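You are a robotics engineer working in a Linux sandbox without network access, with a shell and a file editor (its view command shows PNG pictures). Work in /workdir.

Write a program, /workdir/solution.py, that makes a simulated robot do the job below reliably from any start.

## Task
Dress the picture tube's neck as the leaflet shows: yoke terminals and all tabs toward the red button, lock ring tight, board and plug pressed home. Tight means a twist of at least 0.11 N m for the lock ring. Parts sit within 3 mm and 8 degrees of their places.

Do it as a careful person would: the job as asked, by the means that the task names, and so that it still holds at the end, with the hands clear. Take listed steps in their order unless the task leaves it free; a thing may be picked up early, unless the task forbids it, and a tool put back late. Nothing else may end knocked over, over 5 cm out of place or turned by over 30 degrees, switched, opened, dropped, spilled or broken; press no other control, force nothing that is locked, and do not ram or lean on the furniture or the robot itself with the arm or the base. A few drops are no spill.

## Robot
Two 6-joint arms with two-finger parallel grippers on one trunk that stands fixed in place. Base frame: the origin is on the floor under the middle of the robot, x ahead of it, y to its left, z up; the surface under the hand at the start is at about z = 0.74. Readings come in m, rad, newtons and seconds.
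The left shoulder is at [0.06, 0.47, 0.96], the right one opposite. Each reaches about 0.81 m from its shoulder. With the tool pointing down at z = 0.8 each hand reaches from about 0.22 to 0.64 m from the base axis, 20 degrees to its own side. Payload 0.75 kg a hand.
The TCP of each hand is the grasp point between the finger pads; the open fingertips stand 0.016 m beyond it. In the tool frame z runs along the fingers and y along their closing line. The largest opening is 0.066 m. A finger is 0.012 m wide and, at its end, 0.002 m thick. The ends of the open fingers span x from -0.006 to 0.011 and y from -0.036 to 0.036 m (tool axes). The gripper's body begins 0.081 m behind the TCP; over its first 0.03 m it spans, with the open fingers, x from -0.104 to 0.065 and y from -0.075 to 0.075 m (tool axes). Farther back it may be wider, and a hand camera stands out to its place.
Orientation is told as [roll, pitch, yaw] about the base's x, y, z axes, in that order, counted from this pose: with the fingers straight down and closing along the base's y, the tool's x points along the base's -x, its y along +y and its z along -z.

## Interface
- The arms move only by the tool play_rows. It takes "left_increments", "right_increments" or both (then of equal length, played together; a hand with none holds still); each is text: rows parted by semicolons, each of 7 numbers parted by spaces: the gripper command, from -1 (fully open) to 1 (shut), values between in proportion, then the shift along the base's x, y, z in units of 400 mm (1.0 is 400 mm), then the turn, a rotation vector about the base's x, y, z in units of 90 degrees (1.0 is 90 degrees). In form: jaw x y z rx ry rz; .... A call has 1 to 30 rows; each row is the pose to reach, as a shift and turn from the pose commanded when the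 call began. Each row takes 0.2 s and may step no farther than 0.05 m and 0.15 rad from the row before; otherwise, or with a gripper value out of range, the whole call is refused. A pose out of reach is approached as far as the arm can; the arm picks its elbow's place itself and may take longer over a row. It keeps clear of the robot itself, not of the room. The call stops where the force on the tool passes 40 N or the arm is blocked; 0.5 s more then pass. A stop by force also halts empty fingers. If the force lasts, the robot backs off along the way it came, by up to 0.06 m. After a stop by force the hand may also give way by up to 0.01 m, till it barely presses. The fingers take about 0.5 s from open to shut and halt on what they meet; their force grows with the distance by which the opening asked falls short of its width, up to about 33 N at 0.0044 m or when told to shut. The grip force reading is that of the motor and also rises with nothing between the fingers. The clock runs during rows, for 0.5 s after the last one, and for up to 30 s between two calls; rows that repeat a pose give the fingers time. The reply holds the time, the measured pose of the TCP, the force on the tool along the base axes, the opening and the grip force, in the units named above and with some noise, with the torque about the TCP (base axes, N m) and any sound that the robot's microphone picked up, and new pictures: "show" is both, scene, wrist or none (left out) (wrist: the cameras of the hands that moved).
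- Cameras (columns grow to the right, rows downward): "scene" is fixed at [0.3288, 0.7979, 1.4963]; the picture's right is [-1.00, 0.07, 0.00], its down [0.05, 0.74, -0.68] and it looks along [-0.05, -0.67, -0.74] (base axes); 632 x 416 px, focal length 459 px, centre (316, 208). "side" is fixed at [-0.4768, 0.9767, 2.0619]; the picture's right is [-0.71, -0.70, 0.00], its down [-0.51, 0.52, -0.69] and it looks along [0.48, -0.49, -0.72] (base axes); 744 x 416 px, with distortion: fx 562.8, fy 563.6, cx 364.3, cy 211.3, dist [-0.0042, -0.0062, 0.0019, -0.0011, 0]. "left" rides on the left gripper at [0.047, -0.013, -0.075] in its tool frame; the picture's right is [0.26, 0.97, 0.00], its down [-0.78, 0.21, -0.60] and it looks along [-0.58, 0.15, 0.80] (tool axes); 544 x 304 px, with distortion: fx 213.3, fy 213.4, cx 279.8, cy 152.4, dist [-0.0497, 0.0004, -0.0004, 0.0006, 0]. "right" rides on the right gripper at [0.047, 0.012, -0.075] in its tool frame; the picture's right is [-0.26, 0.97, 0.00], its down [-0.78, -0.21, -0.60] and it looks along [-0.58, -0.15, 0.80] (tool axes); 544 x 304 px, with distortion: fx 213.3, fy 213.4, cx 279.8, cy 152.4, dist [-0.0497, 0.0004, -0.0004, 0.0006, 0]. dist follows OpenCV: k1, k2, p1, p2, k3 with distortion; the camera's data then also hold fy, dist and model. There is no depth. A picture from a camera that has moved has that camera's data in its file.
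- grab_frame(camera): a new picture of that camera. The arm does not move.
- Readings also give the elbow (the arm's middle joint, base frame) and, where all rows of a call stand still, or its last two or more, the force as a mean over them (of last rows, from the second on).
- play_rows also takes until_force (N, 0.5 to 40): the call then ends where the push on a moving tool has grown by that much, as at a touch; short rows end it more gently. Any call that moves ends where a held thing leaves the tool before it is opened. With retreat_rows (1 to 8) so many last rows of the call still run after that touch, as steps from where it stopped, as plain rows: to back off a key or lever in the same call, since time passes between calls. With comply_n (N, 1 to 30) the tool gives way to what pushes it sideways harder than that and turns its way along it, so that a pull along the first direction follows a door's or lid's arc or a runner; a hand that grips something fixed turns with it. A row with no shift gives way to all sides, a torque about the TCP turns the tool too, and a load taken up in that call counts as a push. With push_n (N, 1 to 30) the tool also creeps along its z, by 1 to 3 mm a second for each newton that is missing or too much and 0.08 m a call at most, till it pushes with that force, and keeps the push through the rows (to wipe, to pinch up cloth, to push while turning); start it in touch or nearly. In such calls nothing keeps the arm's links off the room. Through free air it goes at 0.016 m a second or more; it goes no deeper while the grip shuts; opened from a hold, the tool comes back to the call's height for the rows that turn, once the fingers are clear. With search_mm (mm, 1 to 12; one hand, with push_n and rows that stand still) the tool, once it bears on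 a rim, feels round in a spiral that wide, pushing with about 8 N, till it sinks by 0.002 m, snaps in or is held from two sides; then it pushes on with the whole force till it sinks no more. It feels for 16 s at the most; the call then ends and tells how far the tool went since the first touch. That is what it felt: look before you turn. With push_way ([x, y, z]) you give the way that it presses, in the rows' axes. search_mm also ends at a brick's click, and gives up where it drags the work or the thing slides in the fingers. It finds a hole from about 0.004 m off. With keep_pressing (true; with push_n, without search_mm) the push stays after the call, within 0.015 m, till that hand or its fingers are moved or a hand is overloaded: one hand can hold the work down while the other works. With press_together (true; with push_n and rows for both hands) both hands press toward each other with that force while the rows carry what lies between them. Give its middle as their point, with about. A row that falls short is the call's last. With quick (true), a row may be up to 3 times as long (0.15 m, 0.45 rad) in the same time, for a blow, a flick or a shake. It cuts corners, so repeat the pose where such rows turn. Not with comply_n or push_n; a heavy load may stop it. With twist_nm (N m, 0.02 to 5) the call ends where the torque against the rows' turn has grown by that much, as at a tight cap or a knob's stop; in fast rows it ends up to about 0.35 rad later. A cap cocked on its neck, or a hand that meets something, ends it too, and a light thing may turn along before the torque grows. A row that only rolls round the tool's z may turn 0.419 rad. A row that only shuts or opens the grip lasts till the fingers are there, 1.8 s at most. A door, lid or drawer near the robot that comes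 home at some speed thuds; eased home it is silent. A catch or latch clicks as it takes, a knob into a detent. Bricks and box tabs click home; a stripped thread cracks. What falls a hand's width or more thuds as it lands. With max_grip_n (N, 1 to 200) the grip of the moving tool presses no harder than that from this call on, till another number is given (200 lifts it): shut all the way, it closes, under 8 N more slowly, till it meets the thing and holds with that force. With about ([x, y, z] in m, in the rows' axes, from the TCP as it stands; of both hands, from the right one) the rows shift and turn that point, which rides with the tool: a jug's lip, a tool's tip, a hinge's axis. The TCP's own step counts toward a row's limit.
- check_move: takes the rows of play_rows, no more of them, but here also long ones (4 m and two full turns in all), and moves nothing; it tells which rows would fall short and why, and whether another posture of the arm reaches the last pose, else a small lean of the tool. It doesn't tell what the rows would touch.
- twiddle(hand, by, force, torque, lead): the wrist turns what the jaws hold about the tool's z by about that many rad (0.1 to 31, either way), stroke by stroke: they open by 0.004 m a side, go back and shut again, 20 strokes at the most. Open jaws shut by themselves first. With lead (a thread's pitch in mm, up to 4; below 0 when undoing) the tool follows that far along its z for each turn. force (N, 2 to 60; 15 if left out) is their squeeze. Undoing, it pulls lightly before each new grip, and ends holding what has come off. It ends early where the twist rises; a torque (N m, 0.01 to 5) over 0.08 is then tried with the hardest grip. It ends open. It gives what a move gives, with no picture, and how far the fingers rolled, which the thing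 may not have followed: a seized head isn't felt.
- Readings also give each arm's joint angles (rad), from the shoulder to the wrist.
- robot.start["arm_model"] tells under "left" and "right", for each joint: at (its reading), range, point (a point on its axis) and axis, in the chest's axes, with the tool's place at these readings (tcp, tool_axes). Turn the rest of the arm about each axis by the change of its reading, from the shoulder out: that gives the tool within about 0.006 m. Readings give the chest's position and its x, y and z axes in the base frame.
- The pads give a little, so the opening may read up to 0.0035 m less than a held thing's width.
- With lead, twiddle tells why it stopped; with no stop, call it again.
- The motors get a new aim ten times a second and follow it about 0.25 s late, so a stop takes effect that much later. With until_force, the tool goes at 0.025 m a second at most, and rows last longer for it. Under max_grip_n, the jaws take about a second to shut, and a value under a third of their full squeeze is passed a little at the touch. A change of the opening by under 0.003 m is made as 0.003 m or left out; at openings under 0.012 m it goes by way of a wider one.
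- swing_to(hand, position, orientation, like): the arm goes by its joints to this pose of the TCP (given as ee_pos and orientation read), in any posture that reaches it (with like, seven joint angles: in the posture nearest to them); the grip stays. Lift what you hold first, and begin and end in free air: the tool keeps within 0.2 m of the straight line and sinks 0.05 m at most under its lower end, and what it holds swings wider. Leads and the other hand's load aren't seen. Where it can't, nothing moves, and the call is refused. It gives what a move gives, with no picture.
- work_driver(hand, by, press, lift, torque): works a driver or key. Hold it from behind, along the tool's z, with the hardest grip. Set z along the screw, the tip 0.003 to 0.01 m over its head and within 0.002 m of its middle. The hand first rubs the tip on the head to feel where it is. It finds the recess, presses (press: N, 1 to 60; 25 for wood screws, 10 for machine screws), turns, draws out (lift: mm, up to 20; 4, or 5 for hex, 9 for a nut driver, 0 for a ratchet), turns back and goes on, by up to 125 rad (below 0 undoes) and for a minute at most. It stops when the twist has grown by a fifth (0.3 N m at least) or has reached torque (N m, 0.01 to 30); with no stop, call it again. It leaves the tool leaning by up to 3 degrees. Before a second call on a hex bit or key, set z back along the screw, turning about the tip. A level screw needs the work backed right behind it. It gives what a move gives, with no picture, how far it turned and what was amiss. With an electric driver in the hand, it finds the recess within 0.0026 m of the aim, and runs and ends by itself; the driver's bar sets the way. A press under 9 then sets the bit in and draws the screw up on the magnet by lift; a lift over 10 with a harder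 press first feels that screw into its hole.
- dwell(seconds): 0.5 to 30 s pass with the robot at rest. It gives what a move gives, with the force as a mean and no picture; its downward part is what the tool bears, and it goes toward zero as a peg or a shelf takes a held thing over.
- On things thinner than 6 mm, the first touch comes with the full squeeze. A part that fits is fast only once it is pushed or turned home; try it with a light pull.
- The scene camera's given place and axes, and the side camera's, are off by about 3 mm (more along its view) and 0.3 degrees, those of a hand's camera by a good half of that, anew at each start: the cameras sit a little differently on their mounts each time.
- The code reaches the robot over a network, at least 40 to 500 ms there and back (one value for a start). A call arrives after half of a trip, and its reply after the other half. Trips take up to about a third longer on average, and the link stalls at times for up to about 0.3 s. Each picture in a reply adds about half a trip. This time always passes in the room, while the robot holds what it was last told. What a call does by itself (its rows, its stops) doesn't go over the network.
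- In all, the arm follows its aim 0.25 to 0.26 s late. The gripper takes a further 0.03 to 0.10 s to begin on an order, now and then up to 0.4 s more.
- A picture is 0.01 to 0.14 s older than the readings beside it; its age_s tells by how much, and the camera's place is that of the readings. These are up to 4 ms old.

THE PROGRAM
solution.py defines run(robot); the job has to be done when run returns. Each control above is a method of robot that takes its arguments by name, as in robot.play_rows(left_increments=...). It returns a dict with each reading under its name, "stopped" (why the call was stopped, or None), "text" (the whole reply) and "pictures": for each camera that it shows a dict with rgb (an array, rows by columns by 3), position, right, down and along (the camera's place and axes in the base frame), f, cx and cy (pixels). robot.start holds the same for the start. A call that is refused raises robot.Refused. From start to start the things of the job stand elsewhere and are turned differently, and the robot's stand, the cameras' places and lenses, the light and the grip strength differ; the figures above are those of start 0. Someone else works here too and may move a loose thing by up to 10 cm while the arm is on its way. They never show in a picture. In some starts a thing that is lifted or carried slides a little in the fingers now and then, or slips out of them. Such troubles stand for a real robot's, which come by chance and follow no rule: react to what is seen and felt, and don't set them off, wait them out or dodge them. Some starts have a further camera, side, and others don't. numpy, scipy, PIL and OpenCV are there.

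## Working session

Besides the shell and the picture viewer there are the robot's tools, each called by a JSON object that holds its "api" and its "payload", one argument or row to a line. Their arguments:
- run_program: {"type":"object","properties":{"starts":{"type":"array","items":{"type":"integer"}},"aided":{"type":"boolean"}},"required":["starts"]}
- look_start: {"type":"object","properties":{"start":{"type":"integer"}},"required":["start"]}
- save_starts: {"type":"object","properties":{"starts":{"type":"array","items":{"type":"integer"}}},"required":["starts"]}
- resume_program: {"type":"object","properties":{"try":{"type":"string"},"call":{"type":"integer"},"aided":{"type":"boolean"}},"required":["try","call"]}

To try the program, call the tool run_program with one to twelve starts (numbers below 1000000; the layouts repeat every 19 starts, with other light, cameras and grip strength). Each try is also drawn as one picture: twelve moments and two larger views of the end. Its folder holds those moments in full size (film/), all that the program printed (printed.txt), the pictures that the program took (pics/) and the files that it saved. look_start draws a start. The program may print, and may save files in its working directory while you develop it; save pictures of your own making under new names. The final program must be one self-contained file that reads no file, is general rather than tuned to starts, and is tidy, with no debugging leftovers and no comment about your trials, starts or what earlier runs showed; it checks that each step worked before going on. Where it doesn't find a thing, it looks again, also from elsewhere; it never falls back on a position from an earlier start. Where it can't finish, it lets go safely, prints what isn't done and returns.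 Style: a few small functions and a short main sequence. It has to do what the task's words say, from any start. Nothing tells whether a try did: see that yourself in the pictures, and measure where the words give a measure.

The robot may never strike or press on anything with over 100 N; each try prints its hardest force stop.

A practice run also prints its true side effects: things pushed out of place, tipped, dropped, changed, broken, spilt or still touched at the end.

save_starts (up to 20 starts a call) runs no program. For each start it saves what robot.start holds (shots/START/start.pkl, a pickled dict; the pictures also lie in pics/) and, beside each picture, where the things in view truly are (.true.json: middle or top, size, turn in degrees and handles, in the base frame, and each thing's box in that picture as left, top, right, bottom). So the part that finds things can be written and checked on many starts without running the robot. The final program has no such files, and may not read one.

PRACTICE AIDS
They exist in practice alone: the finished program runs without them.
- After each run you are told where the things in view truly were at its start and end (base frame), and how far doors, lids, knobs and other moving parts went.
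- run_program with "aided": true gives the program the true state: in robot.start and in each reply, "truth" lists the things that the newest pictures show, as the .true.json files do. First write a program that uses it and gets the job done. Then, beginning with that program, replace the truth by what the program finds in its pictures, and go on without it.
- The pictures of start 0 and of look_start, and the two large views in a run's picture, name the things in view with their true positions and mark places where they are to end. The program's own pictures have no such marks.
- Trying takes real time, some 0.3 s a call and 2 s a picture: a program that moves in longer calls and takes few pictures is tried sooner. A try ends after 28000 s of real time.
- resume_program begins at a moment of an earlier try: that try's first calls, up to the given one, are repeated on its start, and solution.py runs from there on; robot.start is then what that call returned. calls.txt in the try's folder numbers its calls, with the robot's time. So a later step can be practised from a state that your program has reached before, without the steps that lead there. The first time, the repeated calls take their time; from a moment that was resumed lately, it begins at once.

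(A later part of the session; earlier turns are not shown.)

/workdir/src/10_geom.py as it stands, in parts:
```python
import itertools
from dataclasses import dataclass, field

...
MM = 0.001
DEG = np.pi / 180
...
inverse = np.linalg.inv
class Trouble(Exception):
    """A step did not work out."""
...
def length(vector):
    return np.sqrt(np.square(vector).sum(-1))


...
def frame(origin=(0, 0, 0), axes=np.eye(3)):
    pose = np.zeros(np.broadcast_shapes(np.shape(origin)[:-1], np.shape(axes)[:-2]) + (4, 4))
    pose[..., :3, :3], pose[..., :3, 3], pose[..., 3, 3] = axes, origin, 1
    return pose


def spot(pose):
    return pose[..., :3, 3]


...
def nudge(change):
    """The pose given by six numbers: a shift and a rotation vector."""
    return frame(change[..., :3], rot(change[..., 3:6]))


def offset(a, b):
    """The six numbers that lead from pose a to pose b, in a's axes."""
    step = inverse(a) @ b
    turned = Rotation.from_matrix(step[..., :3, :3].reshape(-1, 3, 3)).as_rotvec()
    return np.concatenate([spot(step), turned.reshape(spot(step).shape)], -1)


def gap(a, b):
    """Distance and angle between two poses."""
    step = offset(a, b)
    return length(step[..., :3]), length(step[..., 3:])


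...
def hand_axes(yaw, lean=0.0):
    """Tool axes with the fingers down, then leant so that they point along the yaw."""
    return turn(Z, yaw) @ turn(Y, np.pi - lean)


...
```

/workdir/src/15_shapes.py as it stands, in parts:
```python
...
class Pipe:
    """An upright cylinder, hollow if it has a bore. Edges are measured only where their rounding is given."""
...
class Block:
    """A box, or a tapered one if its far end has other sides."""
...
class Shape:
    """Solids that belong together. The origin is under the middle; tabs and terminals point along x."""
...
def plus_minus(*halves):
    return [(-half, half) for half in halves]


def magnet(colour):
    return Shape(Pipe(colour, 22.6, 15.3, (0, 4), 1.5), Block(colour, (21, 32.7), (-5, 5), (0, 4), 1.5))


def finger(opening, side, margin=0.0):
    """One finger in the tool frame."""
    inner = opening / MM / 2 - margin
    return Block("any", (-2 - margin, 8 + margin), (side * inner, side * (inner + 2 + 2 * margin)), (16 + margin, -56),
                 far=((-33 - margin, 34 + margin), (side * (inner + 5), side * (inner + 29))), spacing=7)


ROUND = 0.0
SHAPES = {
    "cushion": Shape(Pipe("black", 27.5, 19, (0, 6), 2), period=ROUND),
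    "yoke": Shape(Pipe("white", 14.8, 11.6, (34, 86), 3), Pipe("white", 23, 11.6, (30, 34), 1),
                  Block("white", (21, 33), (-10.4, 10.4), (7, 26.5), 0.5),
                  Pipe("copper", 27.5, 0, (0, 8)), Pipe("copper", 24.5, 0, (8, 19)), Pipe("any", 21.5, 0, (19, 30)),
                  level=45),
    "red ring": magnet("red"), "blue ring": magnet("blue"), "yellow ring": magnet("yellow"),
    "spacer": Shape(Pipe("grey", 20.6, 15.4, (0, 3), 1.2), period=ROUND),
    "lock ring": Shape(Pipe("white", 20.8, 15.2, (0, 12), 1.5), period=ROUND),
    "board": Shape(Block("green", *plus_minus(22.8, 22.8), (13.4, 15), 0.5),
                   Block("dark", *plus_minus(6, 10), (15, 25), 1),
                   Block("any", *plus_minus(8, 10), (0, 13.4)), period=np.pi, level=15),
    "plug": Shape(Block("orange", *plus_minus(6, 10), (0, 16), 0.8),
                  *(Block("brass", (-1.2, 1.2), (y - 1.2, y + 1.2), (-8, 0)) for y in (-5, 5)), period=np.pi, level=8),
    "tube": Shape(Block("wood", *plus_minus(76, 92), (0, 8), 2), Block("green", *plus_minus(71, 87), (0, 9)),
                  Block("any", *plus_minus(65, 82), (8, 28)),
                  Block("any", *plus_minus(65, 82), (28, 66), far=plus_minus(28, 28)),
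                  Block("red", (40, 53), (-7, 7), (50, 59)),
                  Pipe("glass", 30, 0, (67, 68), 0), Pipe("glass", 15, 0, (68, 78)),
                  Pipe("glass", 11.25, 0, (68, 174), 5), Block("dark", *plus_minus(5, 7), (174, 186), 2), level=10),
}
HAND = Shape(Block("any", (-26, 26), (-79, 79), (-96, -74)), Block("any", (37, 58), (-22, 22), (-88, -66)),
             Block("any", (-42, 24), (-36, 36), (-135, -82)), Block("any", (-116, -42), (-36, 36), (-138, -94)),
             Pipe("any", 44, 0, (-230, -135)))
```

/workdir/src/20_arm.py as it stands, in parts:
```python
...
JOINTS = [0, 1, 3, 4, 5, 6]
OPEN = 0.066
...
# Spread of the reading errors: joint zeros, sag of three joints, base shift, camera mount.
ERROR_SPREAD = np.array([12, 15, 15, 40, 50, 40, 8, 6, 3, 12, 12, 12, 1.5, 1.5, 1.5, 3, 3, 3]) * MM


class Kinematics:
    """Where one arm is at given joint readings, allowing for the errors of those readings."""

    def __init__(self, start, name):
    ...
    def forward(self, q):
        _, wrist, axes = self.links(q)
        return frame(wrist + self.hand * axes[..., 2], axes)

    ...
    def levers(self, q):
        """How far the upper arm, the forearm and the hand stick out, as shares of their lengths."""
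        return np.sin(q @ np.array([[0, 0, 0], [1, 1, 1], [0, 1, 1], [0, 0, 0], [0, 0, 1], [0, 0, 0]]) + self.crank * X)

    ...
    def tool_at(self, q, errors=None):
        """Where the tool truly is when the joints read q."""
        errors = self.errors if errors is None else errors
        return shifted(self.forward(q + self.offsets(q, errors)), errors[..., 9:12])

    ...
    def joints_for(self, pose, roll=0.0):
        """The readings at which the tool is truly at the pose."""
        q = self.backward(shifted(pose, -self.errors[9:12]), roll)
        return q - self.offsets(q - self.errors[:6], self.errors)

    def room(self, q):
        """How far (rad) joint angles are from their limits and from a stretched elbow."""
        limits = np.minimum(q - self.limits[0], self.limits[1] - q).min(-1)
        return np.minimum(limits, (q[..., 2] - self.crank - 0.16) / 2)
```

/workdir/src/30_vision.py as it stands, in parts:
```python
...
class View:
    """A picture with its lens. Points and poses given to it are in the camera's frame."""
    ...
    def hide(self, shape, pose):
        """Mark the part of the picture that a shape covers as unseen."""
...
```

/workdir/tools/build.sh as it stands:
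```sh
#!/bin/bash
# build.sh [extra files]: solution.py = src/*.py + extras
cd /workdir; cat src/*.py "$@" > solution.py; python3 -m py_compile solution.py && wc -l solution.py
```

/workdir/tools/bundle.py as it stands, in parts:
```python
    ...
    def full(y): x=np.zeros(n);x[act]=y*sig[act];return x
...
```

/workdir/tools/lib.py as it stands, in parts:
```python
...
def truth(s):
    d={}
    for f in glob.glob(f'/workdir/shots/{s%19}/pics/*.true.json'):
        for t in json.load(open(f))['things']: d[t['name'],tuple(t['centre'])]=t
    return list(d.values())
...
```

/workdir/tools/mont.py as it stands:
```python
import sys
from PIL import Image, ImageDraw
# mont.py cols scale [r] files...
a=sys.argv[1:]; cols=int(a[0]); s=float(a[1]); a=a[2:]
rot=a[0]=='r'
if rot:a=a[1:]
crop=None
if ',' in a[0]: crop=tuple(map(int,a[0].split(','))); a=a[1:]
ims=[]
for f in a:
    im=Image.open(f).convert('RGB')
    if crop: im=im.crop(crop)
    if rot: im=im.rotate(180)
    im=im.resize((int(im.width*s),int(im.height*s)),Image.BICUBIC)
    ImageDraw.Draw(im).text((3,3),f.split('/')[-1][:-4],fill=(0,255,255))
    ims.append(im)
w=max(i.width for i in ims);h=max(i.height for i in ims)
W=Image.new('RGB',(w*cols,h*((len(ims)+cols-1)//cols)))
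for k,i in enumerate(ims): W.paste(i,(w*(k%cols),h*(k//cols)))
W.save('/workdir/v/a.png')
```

View /workdir/v/a.png

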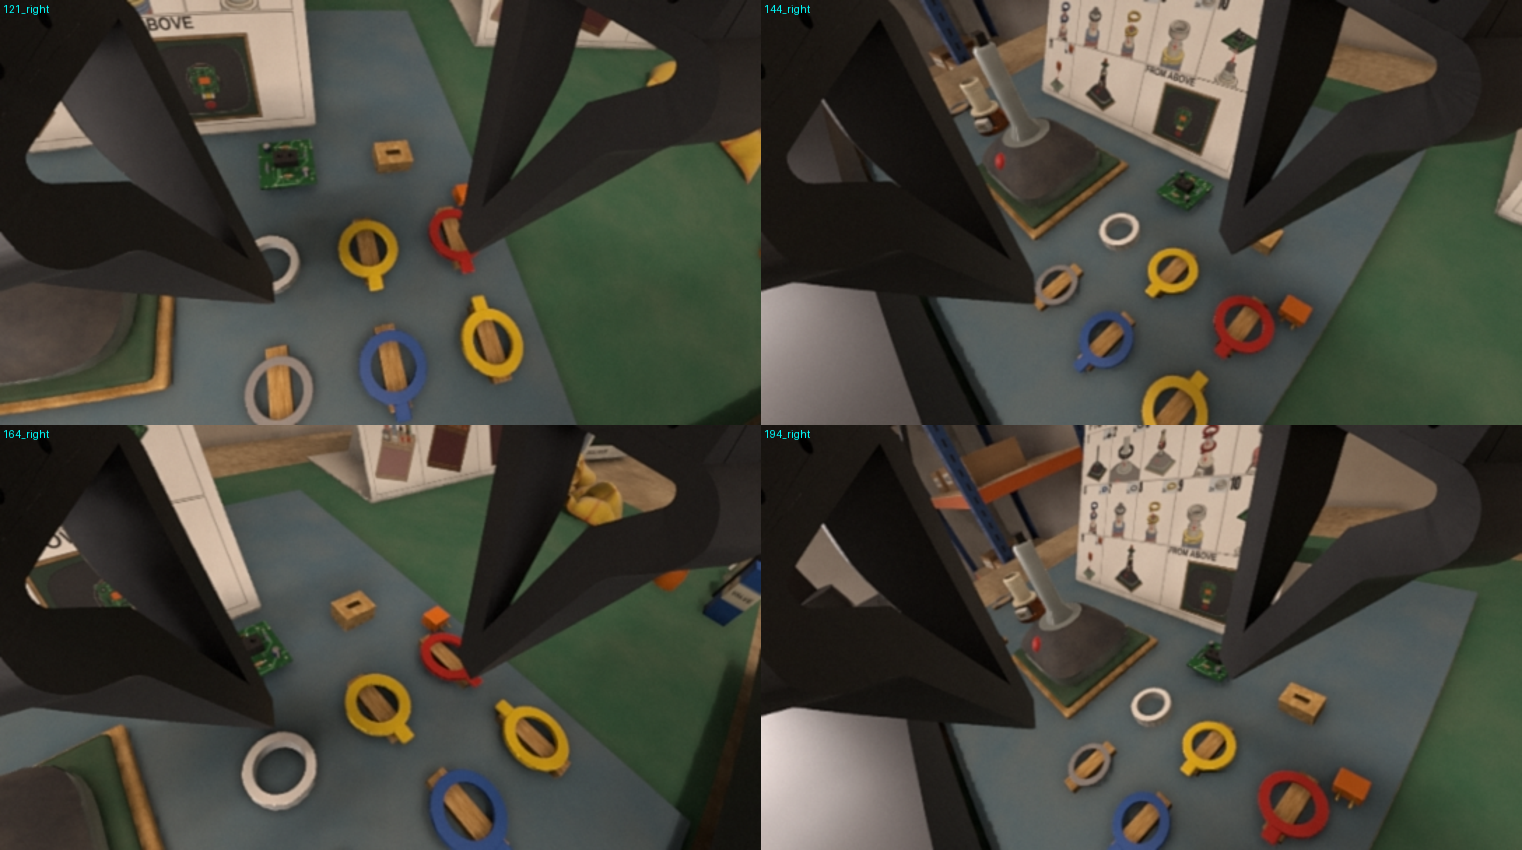

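```bash
cd /workdir; cat >> src/20_arm.py <<'EOF'


class Arm(Kinematics):
    """One arm in motion. It aims past its goal by the sag and the friction of its joints, and learns both."""

    def __init__(self, robot, name):
        super().__init__(robot.start, name)
        self.robot, self.jaw = robot, -1.0
        self.read(robot.start)
        self.aim, self.mounts = self.q, []
        self.lag, self.friction = np.zeros(6), FRICTION.copy()
        self.held, self.grip = None, None

    @property
    def pose(self):
        return self.tool_at(self.q)

    @property
    def eye(self):
        """The camera's pose in the tool frame."""
        first = self.mounts[0]
        return first @ nudge(offset(first, np.array(self.mounts)).mean(0)) @ nudge(self.errors[12:])

    def read(self, reply):
        self.reply = reply
        self.q = np.array(reply[self.name + "_joint angles"])[JOINTS]
        self.width = reply[self.name + "_gripper_width"]
        return not reply["stopped"]

    def aims(self, q, way):
        """What to command so that joints which move this way (1, -1, or 0 at rest) come to q."""
        load = self.levers(q) @ GRAVITY
        return q + self.lag - 2.7 * MM * load + way * (self.friction + 1.35 * MM * abs(load))

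    def play(self, aims, **options):
        start, poses = self.forward(self.aim), self.forward(np.array(aims))
        turns = Rotation.from_matrix(poses[:, :3, :3] @ start[:3, :3].T).as_rotvec()
        rows = np.column_stack([np.full(len(poses), self.jaw), (spot(poses) - spot(start)) / 0.4, turns / (np.pi / 2)])
        text = ";".join(" ".join(f"{value:.6f}" for value in row) for row in rows)
        self.aim = aims[-1]
        if self.read(self.robot.play_rows(**{self.name + "_increments": text}, **options)):
            return True
        self.aim = self.aims(self.q, 0)
        return False

    def swing(self, q):
        """Go by the joints, through free air."""
        way = np.sign(q - self.q) * (abs(q - self.q) > 0.02)
        aim = self.aims(q, way)
        pose = self.forward(aim)
        angles = Rotation.from_matrix(pose[:3, :3] @ hand_axes(0).T).as_euler("xyz")
        self.aim = aim
        return self.read(self.robot.swing_to(hand=self.name, position=spot(pose).tolist(), orientation=angles.tolist(),
                                             like=np.insert(aim, 2, 0).tolist()))

    def line(self, goal, step):
        """Joint readings along the straight way to a pose."""
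        change = offset(self.pose, goal)
        count = min(int(max(length(change[:3]) / step, length(change[3:]) / 0.05)) + 1, 26)
        path = self.joints_for(self.pose @ nudge(np.linspace(change / count, change, count)), self.q[3])
        path += np.round((self.q - path[0]) / (2 * np.pi)) * 2 * np.pi
        if self.room(path).min() < -0.04 or abs(np.diff(path, axis=0, prepend=[self.q])).max() > 0.5:
            raise Trouble(f"the {self.name} arm cannot go straight on from here")
        return path

    def go(self, goal, step=10 * MM, free=True, **options):
        """Go straight to a pose. In free air the joints are then eased, so that they do not creep on."""
        last, way, aims = self.q, np.zeros(6), []
        for q in self.line(goal, step):
            moved = abs(q - last) > NEGLIGIBLE
            way, last = np.where(moved, np.sign(q - last), way), np.where(moved, q, last)
            aims.append(self.aims(last, way))
        if not self.play(aims + aims[-1:] * 2 + [self.aims(last, 0)] * free, **options):
            return False
        if free:
            short = np.clip(last - self.q, -12 * MM, 12 * MM) * abs(way)
            self.lag += 0.5 * short
            self.friction = np.clip(self.friction + 0.15 * short * way, FRICTION - 2 * MM, FRICTION + 5 * MM)
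        return True

    def settle(self, goal, within=0.7 * MM):
        """Go to a pose and correct till the readings agree with it."""
        for attempt in range(8):
            distance, angle = gap(self.pose, goal)
            if max(distance, angle * 0.06) < within * (1 + attempt / 8):
                return
            if not self.go(goal):
                raise Trouble(f"the {self.name} arm was stopped: {self.reply['stopped']}")
        if gap(self.pose, goal)[0] > within + 3 * MM:
            raise Trouble(f"the {self.name} arm does not get to its place")

    def open_to(self, opening, newtons=200):
        self.jaw = float(np.clip(1 - 2 * opening / OPEN, -1, 1))
        self.play([self.aim] * 3, max_grip_n=newtons)

    def look(self):
        """A new picture from the hand's camera, with the fingers marked as hiding what is behind them."""
        view = View(self.robot.grab_frame(camera=self.name)["pictures"][self.name], self)
        self.mounts.append(inverse(self.forward(self.q)) @ view.given)
        view.hide(fingers(self.width, 2), inverse(self.eye))
        return view
EOF
python3 - <<'EOF'
import re
p='/workdir/src/20_arm.py'; s=open(p).read()
s=s.replace('''3, 3, 3]) * MM
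''','''3, 3, 3]) * MM
# Torque (N m) on each joint from the upper arm, the forearm and the hand when they stick out level.
GRAVITY = np.array([[0, 6.9, 0, 0, 0, 0], [0, 4.1, 4.1, 0, 0, 0], [0, 0.8, 0.8, 0, 0.8, 0]])
FRICTION = np.array([4, 2, 2, 2.3, 2.5, 6.5]) * MM
NEGLIGIBLE = np.array([0.8, 0.8, 1, 1.5, 1.5, 4]) * MM
''',1)
open(p,'w').write(s)
p='/workdir/src/15_shapes.py'; s=open(p).read()
a=s.index('def magnet'); 
s=s[:a]+'''def magnet(colour):
    return Shape(Pipe(colour, 22.7, 15.3, (0, 4), 2), Block(colour, (21, 32.6), (-5, 5), (0, 4), 1.5))


@functools.cache
def finger_pair(opening, margin):
    inner = opening / 2 - margin
    return Shape(*(Block("any", (-2 - margin, 8 + margin), (side * inner, side * (inner + 2 + 2 * margin)),
                         (16 + margin, -56), far=((-33 - margin, 34 + margin), (side * (inner + 5), side * (inner + 29))),
                         spacing=7) for side in (-1, 1)))


def fingers(opening, margin=0):
    """The fingers in the tool frame."""
    return finger_pair(round(opening / MM), margin)


ROUND = 0.0
SHAPES = {
    "cushion": Shape(Pipe("black", 27.7, 19.3, (0, 6), 3), period=ROUND),
    "yoke": Shape(Pipe("white", 15, 11.6, (34, 86), 4.5), Pipe("white", 23, 11.6, (31, 34), 1),
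                  Block("white", (21, 33.2), (-10.5, 10.5), (7.5, 26.6), 0.5),
                  Pipe("copper", 27.5, 0, (0, 8)), Pipe("copper", 24.5, 0, (8, 19)), Pipe("any", 21.5, 0, (19, 31)),
                  level=45),
    "red ring": magnet("red"), "blue ring": magnet("blue"), "yellow ring": magnet("yellow"),
    "spacer": Shape(Pipe("grey", 20.6, 15.4, (0, 3), 1.6), period=ROUND),
    "lock ring": Shape(Pipe("white", 20.9, 15.2, (0, 12), 2), period=ROUND),
    "board": Shape(Block("green", *plus_minus(22.6, 22.6), (13.3, 14.9), 0.5),
                   Block("dark", *plus_minus(6, 10), (14.9, 25), 1.5),
                   Block("any", *plus_minus(8, 10), (0, 13.3)), period=np.pi, level=15),
    "plug": Shape(Block("orange", *plus_minus(6, 10), (0, 16), 0.8),
                  *(Block("brass", (-1.2, 1.2), (y - 1.2, y + 1.2), (-8, 0)) for y in (-5, 5)), period=np.pi, level=8),
    "tube": Shape(Block("wood", *plus_minus(76, 92), (0, 8), 4), Block("green", *plus_minus(71, 87), (0, 9)),
                  Block("any", *plus_minus(65, 82), (8, 28)),
                  Block("any", *plus_minus(65, 82), (28, 66), far=plus_minus(28, 28)),
                  Block("red", (40, 53), (-7, 7), (50, 59)),
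                  Pipe("glass", 30, 0, (66.5, 67.5), 0), Pipe("glass", 15, 0, (67.5, 78)),
                  Pipe("glass", 11.3, 0, (67.5, 174), 5), Block("dark", *plus_minus(4.9, 7.1), (174, 185.5), 2), level=10),
}
REST = Shape(Block("any", *plus_minus(29, 6.5), (-8, 0)))
PLATFORM = Shape(Block("any", (-300, 195), (-800, 800), (700, 835), spacing=999))
LEAFLET = Shape(Block("any", (128, 335), (-215, 215), (0, 270), far=((320, 335), (-215, 215)), spacing=999))
HAND = Shape(Block("any", (-26, 26), (-79, 79), (-96, -74)), Block("any", (37, 58), (-22, 22), (-88, -66)),
             Block("any", (-42, 24), (-36, 36), (-135, -82)), Block("any", (-116, -42), (-36, 36), (-138, -94)),
             Pipe("any", 44, 0, (-230, -135)))
'''
open(p,'w').write(s)
p='/workdir/src/10_geom.py'; s=open(p).read()
s=s.replace('import itertools\n','import functools\nimport itertools\n'); open(p,'w').write(s)
EOF
cd tools; python3 -c "
from lib import *
print(len(HAND.points),len(fingers(.05).points),{k:len(v.points) for k,v in SHAPES.items()})
for s in range(19):
    st=pickle.load(open(f'../shots/{s}/start.pkl','rb')); print(s,st['left_ee_pos'],st['right_ee_pos'],[ (t['centre'],t['size'],t['tilt'],t['yaw']) for t in truth(s) if 'plug' in t['name']])
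"
```

```text
1046 780 {'cushion': 66, 'yoke': 351, 'red ring': 62, 'blue ring': 62, 'yellow ring': 62, 'spacer': 50, 'lock ring': 50, 'board': 94, 'plug': 42, 'tube': 1733}
0 [0.27, 0.366, 1.106] [0.2846, 0.0308, 0.9787] [([0.378, -0.146, 0.754], [0.02, 0.012, 0.024], 90, 138.0)]
1 [0.3979, 0.3053, 1.04] [0.2847, -0.0407, 1.0409] [([0.456, -0.162, 0.754], [0.02, 0.012, 0.024], 90, 141.0)]
2 [0.3872, 0.3471, 1.0862] [0.3478, -0.0505, 1.0012] [([0.293, -0.273, 0.746], [0.02, 0.012, 0.024], 90, 99.0)]
3 [0.3622, 0.208, 1.0315] [0.3787, -0.1725, 0.9816] [([0.356, -0.357, 0.754], [0.02, 0.012, 0.024], 90, 158.0)]
4 [0.2633, 0.3718, 1.1099] [0.2873, 0.0037, 1.0388] [([0.38, -0.143, 0.754], [0.02, 0.012, 0.024], 90, -82.0)]
5 [0.3002, 0.1879, 1.0765] [0.3361, -0.1049, 0.9817] [([0.341, -0.388, 0.746], [0.02, 0.012, 0.024], 90, -11.0)]
6 [0.3783, 0.1767, 0.9811] [0.3394, -0.0944, 0.9811] [([0.423, -0.344, 0.754], [0.02, 0.012, 0.024], 90, -179.0)]
7 [0.3097, 0.3295, 1.0914] [0.3511, -0.0004, 0.9789] [([0.51, -0.155, 0.754], [0.02, 0.012, 0.024], 90, 178.0)]
8 [0.3817, 0.1689, 0.9817] [0.3346, -0.1097, 1.0021] [([0.404, -0.335, 0.754], [0.02, 0.012, 0.024], 90, 92.0)]
9 [0.3732, 0.1877, 1.0214] [0.3197, -0.1503, 1.0317] [([0.331, -0.366, 0.751], [0.02, 0.012, 0.024], 123, 0.0)]
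10 [0.3582, 0.2164, 1.0576] [0.3383, -0.097, 1.0079] [([0.247, -0.367, 0.752], [0.02, 0.012, 0.024], 106, 42.0)]
11 [0.3687, 0.2995, 1.1033] [0.3508, -0.0198, 0.9791] [([0.28, -0.29, 0.754], [0.02, 0.012, 0.024], 90, 40.0)]
12 [0.2833, 0.0566, 1.0449] [0.3072, -0.1755, 1.0838] [([0.25, -0.363, 0.754], [0.02, 0.012, 0.024], 90, -85.0)]
13 [0.3768, 0.1802, 0.9817] [0.3353, -0.1077, 0.9812] [([0.475, -0.359, 0.754], [0.02, 0.012, 0.024], 90, -176.0)]
14 [0.4231, 0.3879, 1.0179] [0.3506, -0.0029, 0.979] [([0.378, -0.221, 0.75], [0.02, 0.012, 0.024], 73, -138.0)]
15 [0.4326, 0.3246, 1.0142] [0.3466, -0.0596, 1.0028] [([0.498, -0.247, 0.754], [0.02, 0.012, 0.024], 90, -120.0)]
16 [0.3107, 0.1703, 1.1038] [0.3382, -0.097, 0.9808] [([0.34, -0.38, 0.746], [0.02, 0.012, 0.024], 90, -165.0)]
17 [0.365, 0.3972, 1.0127] [0.2869, -0.0223, 1.0318] [([0.471, -0.181, 0.754], [0.02, 0.012, 0.024], 90, 49.0)]
18 [0.2997, 0.1884, 1.0827] [0.3249, -0.1381, 1.005] [([0.268, -0.285, 0.758], [0.02, 0.012, 0.024], 113, -156.0)]
```

```bash
cd /workdir; cat > dev/rec.py <<'EOF'

import pickle,time,os,sys
np.set_printoptions(precision=2,suppress=True,linewidth=200)
class Recorder:
    def __init__(s,robot):
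        s.robot=robot; s.start=robot.start; s.Refused=robot.Refused; s.f=open('rec.pkl','wb'); s.n=-1; s.truth={}; s.keep('start',{},robot.start)
    def keep(s,name,k,r):
        s.n+=1; s.last=r
        if not isinstance(r,Exception):
            r=dict(r); r['pictures']={c:{**p,'rgb':cv2.imencode('.png',p['rgb'])[1]} for c,p in r.get('pictures',{}).items()}
        pickle.dump((name,k,r if isinstance(r,dict) else str(r)),s.f); s.f.flush()
    def __getattr__(s,name):
        def call(**k):
            try: r=getattr(s.robot,name)(**k)
            except s.Refused as e: s.keep(name,k,e); print('REFUSED',name,e); raise
            s.keep(name,k,r)
            if r.get('stopped'): print(f'  [{s.n}] STOP',name,r['stopped'])
            for l in r['text'].split('\n'):
                if not l.startswith(('left_','right_','clock','chest')) and l.strip() and name!='grab_frame' and l not in str(r.get('stopped')): print(f'  [{s.n}] text:',l[:300])
            return r
        return call
EOF
cat > dev/s1.py <<'EOF'
PARK = np.array([-0.1, -0.39, 1.8, 0, 1.73, 0])
STATIONS = [(0.32, 0.42, 0, -20), (0.40, 0.40, -70, -15), (0.30, 0.30, 40, -15), (0.36, 0.24, -30, -25),
            (0.42, 0.28, -120, -5), (0.33, 0.14, -60, 0), (0.29, 0.15, 10, -10), (0.28, 0.05, -10, 0)]
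def run(robot):
    robot=Recorder(robot); arms=[Arm(robot,n) for n in('left','right')]
    for a in arms: a.swing(PARK)
    robot.grab_frame(camera='scene')
    for a in arms:
        for x,y,yaw,lean in STATIONS:
            q=a.joints_for(frame((x,-a.side*y,.99),hand_axes(-a.side*yaw*DEG,lean*DEG)))
            a.swing(q); a.look()
            if abs(a.q-q).max()>.015: print(a.name,x,y,a.room(q),(a.q-q)*1e3)
        a.swing(PARK)
EOF
tools/build.sh dev/rec.py dev/s1.py; cd tools; python3 -c "
from lib import *
exec(open('../dev/s1.py').read())
st=pickle.load(open('../shots/8/start.pkl','rb'))
for n in('left','right'):
    a=Kinematics(st,n); print(a.side,spot(a.forward(PARK)))
    for x,y,yaw,lean in STATIONS:
        q=a.joints_for(frame((x,-a.side*y,.99),hand_axes(-a.side*yaw*DEG,lean*DEG))); print(q,a.room(q))
"
```

```text
755 solution.py
-1.0 [0.3  0.49 1.11]
[ 0.15 -0.05  1.91  0.05  1.63  0.15] 0.5703797718111683
[ 0.32  0.09  1.72 -0.2   1.5  -0.87] 0.683167873288238
[ 0.45 -0.12  1.97  0.24  1.41  1.1 ] 0.7926915816161122
[0.63 0.38 1.35 0.05 1.85 0.11] 0.3494124775658538
[ 0.53  0.18  1.58 -0.09  1.39 -1.55] 0.6112498837048089
[ 0.88  0.24  1.48 -0.    1.41 -0.16] 0.564542814747712
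[0.87 0.19 1.57 0.15 1.47 1.02] 0.6061344027366004
[1.09 0.41 1.23 0.   1.5  0.91] 0.43650582498863316
1.0 [ 0.3  -0.49  1.11]
[ 0.15 -0.05  1.91  0.05  1.63  0.15] 0.5702163057157197
[ 0.32  0.09  1.72 -0.2   1.5  -0.87] 0.6831809530435817
[ 0.45 -0.12  1.97  0.24  1.41  1.1 ] 0.7925203706319304
[0.63 0.38 1.35 0.05 1.85 0.11] 0.3493335291598676
[ 0.53  0.18  1.58 -0.09  1.39 -1.55] 0.6112677410279962
[ 0.88  0.24  1.49 -0.    1.41 -0.16] 0.5645631434454143
[0.87 0.19 1.57 0.15 1.47 1.02] 0.6061516741010375
[1.09 0.41 1.23 0.   1.5  0.91] 0.43653464440510154
```

{"api": "run_program", "payload": {
  "starts": [0,2,4,6,9,11,12,18]
}}

```text
start 0: the program ran to its end; ended at 45 s after 37 calls; force stops 0; side effects: none; picture: runs/011_start0/film.png
truly, at the start (base frame, m): rubber cushion middle [0.335, 0.31, 0.759], turned -90.0 degrees; deflection yoke middle [0.467, 0.372, 0.791], turned -158.0 degrees; magnet ring middle [0.415, -0.16, 0.758], turned -90.0 degrees; magnet ring middle [0.34, 0.39, 0.758], turned 90.0 degrees; spacer ring middle [0.42, 0.465, 0.757], turned -90.0 degrees; magnet ring middle [0.33, -0.085, 0.758], turned -90.0 degrees; magnet ring middle [0.33, 0.465, 0.758], turned -90.0 degrees; spacer ring middle [0.335, -0.01, 0.757], turned -90.0 degrees; magnet ring middle [0.34, -0.16, 0.758], turned 90.0 degrees; magnet ring middle [0.415, -0.085, 0.758], turned -90.0 degrees; lock ring middle [0.436, 0.011, 0.754], turned -136.0 degrees; neck board middle [0.505, -0.03, 0.76], turned -90.0 degrees; spark gap plug middle [0.378, -0.146, 0.754], turned 138.0 degrees; picture tube middle [0.425, 0.15, 0.841], turned -90.0 degrees; tube job board middle [0.49, 0.15, 0.752], turned -90.0 degrees; tube leaflet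 middle [0.651, 0.15, 0.881], turned -90.0 degrees
truly, at the end (base frame, m): rubber cushion middle [0.335, 0.31, 0.759], turned -90.0 degrees; deflection yoke middle [0.467, 0.372, 0.791], turned -158.0 degrees; magnet ring middle [0.415, -0.16, 0.758], turned -90.0 degrees; magnet ring middle [0.34, 0.39, 0.758], turned 90.0 degrees; spacer ring middle [0.42, 0.465, 0.757], turned -90.0 degrees; magnet ring middle [0.33, -0.085, 0.758], turned -90.0 degrees; magnet ring middle [0.33, 0.465, 0.758], turned -90.0 degrees; spacer ring middle [0.335, -0.01, 0.757], turned -90.0 degrees; magnet ring middle [0.34, -0.16, 0.758], turned 90.0 degrees; magnet ring middle [0.415, -0.085, 0.758], turned -90.0 degrees; lock ring middle [0.436, 0.011, 0.754], turned -136.0 degrees; neck board middle [0.505, -0.03, 0.76], turned -90.0 degrees; spark gap plug middle [0.378, -0.146, 0.754], turned 138.0 degrees; pocket torch middle [0.335, -0.535, 0.787], turned -86.0 degrees; valve carton middle [0.265, -0.535, 0.778], turned -86.0 degrees

start 2: the program ran to its end; ended at 41 s after 37 calls; force stops 0; side effects: none; picture: runs/011_start2/film.png
truly, at the start (base frame, m): rubber cushion middle [0.285, 0.26, 0.759], turned -90.0 degrees; deflection yoke middle [0.466, 0.405, 0.791], turned -177.0 degrees; magnet ring middle [0.365, -0.21, 0.758], turned -90.0 degrees; magnet ring middle [0.29, 0.34, 0.758], turned 90.0 degrees; spacer ring middle [0.37, 0.415, 0.757], turned -90.0 degrees; magnet ring middle [0.28, -0.135, 0.758], turned -90.0 degrees; magnet ring middle [0.28, 0.415, 0.758], turned -90.0 degrees; spacer ring middle [0.285, -0.06, 0.757], turned -90.0 degrees; magnet ring middle [0.29, -0.21, 0.758], turned 90.0 degrees;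 magnet ring middle [0.365, -0.135, 0.758], turned -90.0 degrees; lock ring middle [0.419, -0.043, 0.754], turned -99.0 degrees; neck board middle [0.431, -0.109, 0.76], turned -86.0 degrees; spark gap plug middle [0.293, -0.273, 0.746], turned 99.0 degrees; picture tube middle [0.375, 0.1, 0.841], turned -90.0 degrees; tube job board middle [0.44, 0.1, 0.752], turned -90.0 degrees; tube leaflet middle [0.601, 0.1, 0.881], turned -90.0 degrees
truly, at the end (base frame, m): rubber cushion middle [0.285, 0.26, 0.759], turned -90.0 degrees; deflection yoke middle [0.466, 0.405, 0.791], turned -177.0 degrees; magnet ring middle [0.365, -0.21, 0.758], turned -90.0 degrees; magnet ring middle [0.29, 0.34, 0.758], turned 90.0 degrees; spacer ring middle [0.37, 0.415, 0.757], turned -90.0 degrees; magnet ring middle [0.28, -0.135, 0.758], turned -90.0 degrees; magnet ring middle [0.28, 0.415, 0.758], turned -90.0 degrees; spacer ring middle [0.285, -0.06, 0.757], turned -90.0 degrees; magnet ring middle [0.29, -0.21, 0.758], turned 90.0 degrees; magnet ring middle [0.365, -0.135, 0.758], turned -90.0 degrees; lock ring middle [0.419, -0.043, 0.754], turned -99.0 degrees; neck board middle [0.431, -0.109, 0.76], turned -86.0 degrees; spark gap plug middle [0.293, -0.273, 0.746], turned 99.0 degrees; pocket torch middle [0.285, -0.585, 0.787], turned -86.0 degrees; valve carton middle [0.215, -0.585, 0.778], turned -86.0 degrees; screen cloth middle [0.493, -0.686, 0.76], its own corners [[0.377, -0.641, 0.741], [0.424, -0.76, 0.741], [0.558, -0.703, 0.741], [0.504, -0.585, 0.741]], 20% lying open

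start 4: the program ran to its end; ended at 39 s after 37 calls; force stops 0; side effects: none; picture: runs/011_start4/film.png
truly, at the start (base frame, m): rubber cushion middle [0.285, 0.36, 0.759], turned -90.0 degrees; deflection yoke middle [0.426, 0.416, 0.791], turned 31.0 degrees; magnet ring middle [0.365, -0.11, 0.758], turned -90.0 degrees; magnet ring middle [0.29, 0.44, 0.758], turned 90.0 degrees; spacer ring middle [0.37, 0.515, 0.757], turned -90.0 degrees; magnet ring middle [0.28, -0.035, 0.758], turned -90.0 degrees; magnet ring middle [0.28, 0.515, 0.758], turned -90.0 degrees; spacer ring middle [0.285, 0.04, 0.757], turned -90.0 degrees; magnet ring middle [0.29, -0.11, 0.758], turned 90.0 degrees; magnet ring middle [0.365, -0.035, 0.758], turned -90.0 degrees; lock ring middle [0.37, 0.04, 0.754], turned -90.0 degrees; neck board middle [0.437, 0.005, 0.76], turned 132.0 degrees; spark gap plug middle [0.38, -0.143, 0.754], turned -82.0 degrees; picture tube middle [0.375, 0.2, 0.841], turned -90.0 degrees; tube job board middle [0.44, 0.2, 0.752], turned -90.0 degrees; tube leaflet middle [0.601, 0.2, 0.881], turned -90.0 degrees
truly, at the end (base frame, m): rubber cushion middle [0.285, 0.36, 0.759], turned -90.0 degrees; deflection yoke middle [0.426, 0.416, 0.791], turned 31.0 degrees; magnet ring middle [0.365, -0.11, 0.758], turned -90.0 degrees; magnet ring middle [0.29, 0.44, 0.758], turned 90.0 degrees; spacer ring middle [0.37, 0.515, 0.757], turned -90.0 degrees; magnet ring middle [0.28, -0.035, 0.758], turned -90.0 degrees; magnet ring middle [0.28, 0.515, 0.758], turned -90.0 degrees; spacer ring middle [0.285, 0.04, 0.757], turned -90.0 degrees; magnet ring middle [0.29, -0.11, 0.758], turned 90.0 degrees; magnet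 ring middle [0.365, -0.035, 0.758], turned -90.0 degrees; lock ring middle [0.37, 0.04, 0.754], turned -90.0 degrees; neck board middle [0.437, 0.005, 0.76], turned 132.0 degrees; spark gap plug middle [0.38, -0.143, 0.754], turned -82.0 degrees; pocket torch middle [0.285, -0.485, 0.787], turned -86.0 degrees; valve carton middle [0.215, -0.485, 0.778], turned -86.0 degrees; screen cloth middle [0.493, -0.586, 0.76], its own corners [[0.377, -0.541, 0.741], [0.424, -0.66, 0.741], [0.558, -0.603, 0.741], [0.504, -0.485, 0.741]], 20% lying open

start 6: the program ran to its end; ended at 44 s after 37 calls; force stops 0; side effects: none; picture: runs/011_start6/film.png
truly, at the start (base frame, m): rubber cushion middle [0.285, 0.16, 0.759], turned -90.0 degrees; deflection yoke middle [0.446, 0.374, 0.789], turned 120.0 degrees; magnet ring middle [0.365, -0.31, 0.758], turned -90.0 degrees; magnet ring middle [0.29, 0.24, 0.758], turned 90.0 degrees; spacer ring middle [0.37, 0.315, 0.757], turned -90.0 degrees; magnet ring middle [0.28, -0.235, 0.758], turned -90.0 degrees; magnet ring middle [0.28, 0.315, 0.758], turned -90.0 degrees; spacer ring middle [0.285, -0.16, 0.757], turned -90.0 degrees; magnet ring middle [0.29, -0.31, 0.758], turned 90.0 degrees; magnet ring middle [0.365, -0.235, 0.758], turned -90.0 degrees; lock ring middle [0.253, -0.019, 0.754], turned -53.0 degrees; neck board middle [0.458, -0.21, 0.76], turned 41.0 degrees; spark gap plug middle [0.423, -0.344, 0.754], turned -179.0 degrees; picture tube middle [0.375, 0.0, 0.841], turned -90.0 degrees; tube job board middle [0.44, 0.0, 0.752], turned -90.0 degrees; tube leaflet middle [0.601, 0.0, 0.881], turned -90.0 degrees
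truly, at the end (base frame, m): rubber cushion middle [0.285, 0.16, 0.759], turned -90.0 degrees; deflection yoke middle [0.446, 0.374, 0.789], turned 120.0 degrees; magnet ring middle [0.365, -0.31, 0.758], turned -90.0 degrees; magnet ring middle [0.29, 0.24, 0.758], turned 90.0 degrees; spacer ring middle [0.37, 0.315, 0.757], turned -90.0 degrees; magnet ring middle [0.28, -0.235, 0.758], turned -90.0 degrees; magnet ring middle [0.28, 0.315, 0.758], turned -90.0 degrees; spacer ring middle [0.285, -0.16, 0.757], turned -90.0 degrees; magnet ring middle [0.29, -0.31, 0.758], turned 90.0 degrees; magnet ring middle [0.365, -0.235, 0.758], turned -90.0 degrees; lock ring middle [0.253, -0.019, 0.754], turned -53.0 degrees; neck board middle [0.458, -0.21, 0.76], turned 41.0 degrees; spark gap plug middle [0.423, -0.344, 0.754], turned -179.0 degrees; pocket torch middle [0.285, -0.685, 0.787], turned -86.0 degrees; valve carton middle [0.215, -0.685, 0.778], turned -86.0 degrees

start 9: the program ran to its end; ended at 38 s after 37 calls; force stops 0; side effects: none; picture: runs/011_start9/film.png
truly, at the start (base frame, m): rubber cushion middle [0.285, 0.16, 0.759], turned -90.0 degrees; deflection yoke middle [0.369, 0.166, 0.791], turned 81.0 degrees; magnet ring middle [0.365, -0.31, 0.758], turned -90.0 degrees; magnet ring middle [0.29, 0.24, 0.758], turned 90.0 degrees; spacer ring middle [0.37, 0.315, 0.757], turned -90.0 degrees; magnet ring middle [0.28, -0.235, 0.758], turned -90.0 degrees; magnet ring middle [0.28, 0.315, 0.758], turned -90.0 degrees; spacer ring middle [0.285, -0.16, 0.757], turned -90.0 degrees; magnet ring middle [0.29, -0.31, 0.758], turned 90.0 degrees; magnet ring middle [0.365, -0.235, 0.758], turned -90.0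 degrees; lock ring middle [0.257, -0.051, 0.754], turned -167.0 degrees; neck board middle [0.454, -0.212, 0.76], turned 73.0 degrees; spark gap plug middle [0.331, -0.366, 0.751], turned 0.0 degrees; picture tube middle [0.375, 0.0, 0.841], turned -90.0 degrees; tube job board middle [0.44, 0.0, 0.752], turned -90.0 degrees; tube leaflet middle [0.601, 0.0, 0.881], turned -90.0 degrees
truly, at the end (base frame, m): rubber cushion middle [0.285, 0.16, 0.759], turned -90.0 degrees; deflection yoke middle [0.369, 0.166, 0.791], turned 81.0 degrees; magnet ring middle [0.365, -0.31, 0.758], turned -90.0 degrees; magnet ring middle [0.29, 0.24, 0.758], turned 90.0 degrees; spacer ring middle [0.37, 0.315, 0.757], turned -90.0 degrees; magnet ring middle [0.28, -0.235, 0.758], turned -90.0 degrees; magnet ring middle [0.28, 0.315, 0.758], turned -90.0 degrees; spacer ring middle [0.285, -0.16, 0.757], turned -90.0 degrees; magnet ring middle [0.29, -0.31, 0.758], turned 90.0 degrees; magnet ring middle [0.365, -0.235, 0.758], turned -90.0 degrees; lock ring middle [0.257, -0.051, 0.754], turned -167.0 degrees; neck board middle [0.454, -0.212, 0.76], turned 73.0 degrees; spark gap plug middle [0.331, -0.366, 0.751], turned 0.0 degrees; pocket torch middle [0.285, -0.685, 0.787], turned -86.0 degrees; valve carton middle [0.215, -0.685, 0.778], turned -86.0 degrees

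start 11: the program ran to its end; ended at 45 s after 37 calls; force stops 0; side effects: none; picture: runs/011_start11/film.png
truly, at the start (base frame, m): rubber cushion middle [0.235, 0.21, 0.759], turned -90.0 degrees; deflection yoke middle [0.337, 0.293, 0.791], turned -121.0 degrees; magnet ring middle [0.315, -0.26, 0.758], turned -90.0 degrees; magnet ring middle [0.24, 0.29, 0.758], turned 90.0 degrees; spacer ring middle [0.32, 0.365, 0.757], turned -90.0 degrees; magnet ring middle [0.23, -0.185, 0.758], turned -90.0 degrees; magnet ring middle [0.23, 0.365, 0.758], turned -90.0 degrees; spacer ring middle [0.235, -0.11, 0.757], turned -90.0 degrees; magnet ring middle [0.24, -0.26, 0.758], turned 90.0 degrees; magnet ring middle [0.315, -0.185, 0.758], turned -90.0 degrees; lock ring middle [0.311, -0.086, 0.754], turned 165.0 degrees; neck board middle [0.405, -0.13, 0.76], turned -90.0 degrees; spark gap plug middle [0.28, -0.29, 0.754], turned 40.0 degrees; picture tube middle [0.325, 0.05, 0.841], turned -90.0 degrees; tube job board middle [0.39, 0.05, 0.752], turned -90.0 degrees; tube leaflet middle [0.551, 0.05, 0.881], turned -90.0 degrees
truly, at the end (base frame, m): rubber cushion middle [0.235, 0.21, 0.759], turned -90.0 degrees; deflection yoke middle [0.337, 0.293, 0.791], turned -121.0 degrees; magnet ring middle [0.315, -0.26, 0.758], turned -90.0 degrees; magnet ring middle [0.24, 0.29, 0.758], turned 90.0 degrees; spacer ring middle [0.32, 0.365, 0.757], turned -90.0 degrees; magnet ring middle [0.23, -0.185, 0.758], turned -90.0 degrees; magnet ring middle [0.23, 0.365, 0.758], turned -90.0 degrees; spacer ring middle [0.235, -0.11, 0.757], turned -90.0 degrees; magnet ring middle [0.24, -0.26, 0.758], turned 90.0 degrees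; magnet ring middle [0.315, -0.185, 0.758], turned -90.0 degrees; lock ring middle [0.311, -0.086, 0.754], turned 165.0 degrees; neck board middle [0.405, -0.13, 0.76], turned -90.0 degrees; spark gap plug middle [0.28, -0.29, 0.754], turned 40.0 degrees; pocket torch middle [0.235, -0.635, 0.787], turned -86.0 degrees; valve carton middle [0.165, -0.635, 0.778], turned -86.0 degrees

start 12: the program ran to its end; ended at 40 s after 37 calls; force stops 0; side effects: none; picture: runs/011_start12/film.png
truly, at the start (base frame, m): rubber cushion middle [0.285, 0.06, 0.759], turned -90.0 degrees; deflection yoke middle [0.424, 0.104, 0.791], turned -83.0 degrees; magnet ring middle [0.365, -0.41, 0.758], turned -90.0 degrees; magnet ring middle [0.29, 0.14, 0.758], turned 90.0 degrees; spacer ring middle [0.37, 0.215, 0.757], turned -90.0 degrees; magnet ring middle [0.28, -0.335, 0.758], turned -90.0 degrees; magnet ring middle [0.28, 0.215, 0.758], turned -90.0 degrees; spacer ring middle [0.285, -0.26, 0.757], turned -90.0 degrees; magnet ring middle [0.29, -0.41, 0.758], turned 90.0 degrees; magnet ring middle [0.365, -0.335, 0.758], turned -90.0 degrees; lock ring middle [0.346, -0.238, 0.754], turned 103.0 degrees; neck board middle [0.432, -0.3, 0.76], turned 95.0 degrees; spark gap plug middle [0.25, -0.363, 0.754], turned -85.0 degrees; picture tube middle [0.375, -0.1, 0.841], turned -90.0 degrees; tube job board middle [0.44, -0.1, 0.752], turned -90.0 degrees; tube leaflet middle [0.601, -0.1, 0.881], turned -90.0 degrees
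truly, at the end (base frame, m): rubber cushion middle [0.285, 0.06, 0.759], turned -90.0 degrees; deflection yoke middle [0.424, 0.104, 0.791], turned -83.0 degrees; magnet ring middle [0.365, -0.41, 0.758], turned -90.0 degrees; magnet ring middle [0.29, 0.14, 0.758], turned 90.0 degrees; spacer ring middle [0.37, 0.215, 0.757], turned -90.0 degrees; magnet ring middle [0.28, -0.335, 0.758], turned -90.0 degrees; magnet ring middle [0.28, 0.215, 0.758], turned -90.0 degrees; spacer ring middle [0.285, -0.26, 0.757], turned -90.0 degrees; magnet ring middle [0.29, -0.41, 0.758], turned 90.0 degrees; magnet ring middle [0.365, -0.335, 0.758], turned -90.0 degrees; lock ring middle [0.346, -0.238, 0.754], turned 103.0 degrees; neck board middle [0.432, -0.3, 0.76], turned 95.0 degrees; spark gap plug middle [0.25, -0.363, 0.754], turned -85.0 degrees; pocket torch middle [0.285, -0.785, 0.787], turned -86.0 degrees; valve carton middle [0.215, -0.785, 0.778], turned -86.0 degrees

start 18: the program ran to its end; ended at 39 s after 37 calls; force stops 0; side effects: none; picture: runs/011_start18/film.png
truly, at the start (base frame, m): rubber cushion middle [0.285, 0.16, 0.759], turned -90.0 degrees; deflection yoke middle [0.402, 0.202, 0.791], turned 55.0 degrees; magnet ring middle [0.365, -0.31, 0.758], turned -90.0 degrees; magnet ring middle [0.29, 0.24, 0.758], turned 90.0 degrees; spacer ring middle [0.37, 0.315, 0.757], turned -90.0 degrees; magnet ring middle [0.28, -0.235, 0.758], turned -90.0 degrees; magnet ring middle [0.28, 0.315, 0.758], turned -90.0 degrees; spacer ring middle [0.285, -0.16, 0.757], turned -90.0 degrees; magnet ring middle [0.29, -0.31, 0.758], turned 90.0 degrees; magnet ring middle [0.365, -0.235, 0.758], turned -90.0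 degrees; lock ring middle [0.393, -0.163, 0.754], turned 165.0 degrees; neck board middle [0.455, -0.18, 0.76], turned -90.0 degrees; spark gap plug middle [0.268, -0.285, 0.758], turned -156.0 degrees; picture tube middle [0.375, 0.0, 0.841], turned -90.0 degrees; tube job board middle [0.44, 0.0, 0.752], turned -90.0 degrees; tube leaflet middle [0.601, 0.0, 0.881], turned -90.0 degrees
truly, at the end (base frame, m): rubber cushion middle [0.285, 0.16, 0.759], turned -90.0 degrees; deflection yoke middle [0.402, 0.202, 0.791], turned 55.0 degrees; magnet ring middle [0.365, -0.31, 0.758], turned -90.0 degrees; magnet ring middle [0.29, 0.24, 0.758], turned 90.0 degrees; spacer ring middle [0.37, 0.315, 0.757], turned -90.0 degrees; magnet ring middle [0.28, -0.235, 0.758], turned -90.0 degrees; magnet ring middle [0.28, 0.315, 0.758], turned -90.0 degrees; spacer ring middle [0.285, -0.16, 0.757], turned -90.0 degrees; magnet ring middle [0.29, -0.31, 0.758], turned 90.0 degrees; magnet ring middle [0.365, -0.235, 0.758], turned -90.0 degrees; lock ring middle [0.393, -0.163, 0.754], turned 165.0 degrees; neck board middle [0.455, -0.18, 0.76], turned -90.0 degrees; spark gap plug middle [0.268, -0.285, 0.758], turned -156.0 degrees; pocket torch middle [0.285, -0.685, 0.787], turned -86.0 degrees; valve carton middle [0.215, -0.685, 0.778], turned -86.0 degrees
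```

```bash
cd /workdir; python3 tools/mont.py 4 0.85 r $(ls runs/011_start6/pics/*_{left,right}.png | grep -v 000_)
```

```text
(no output)
```

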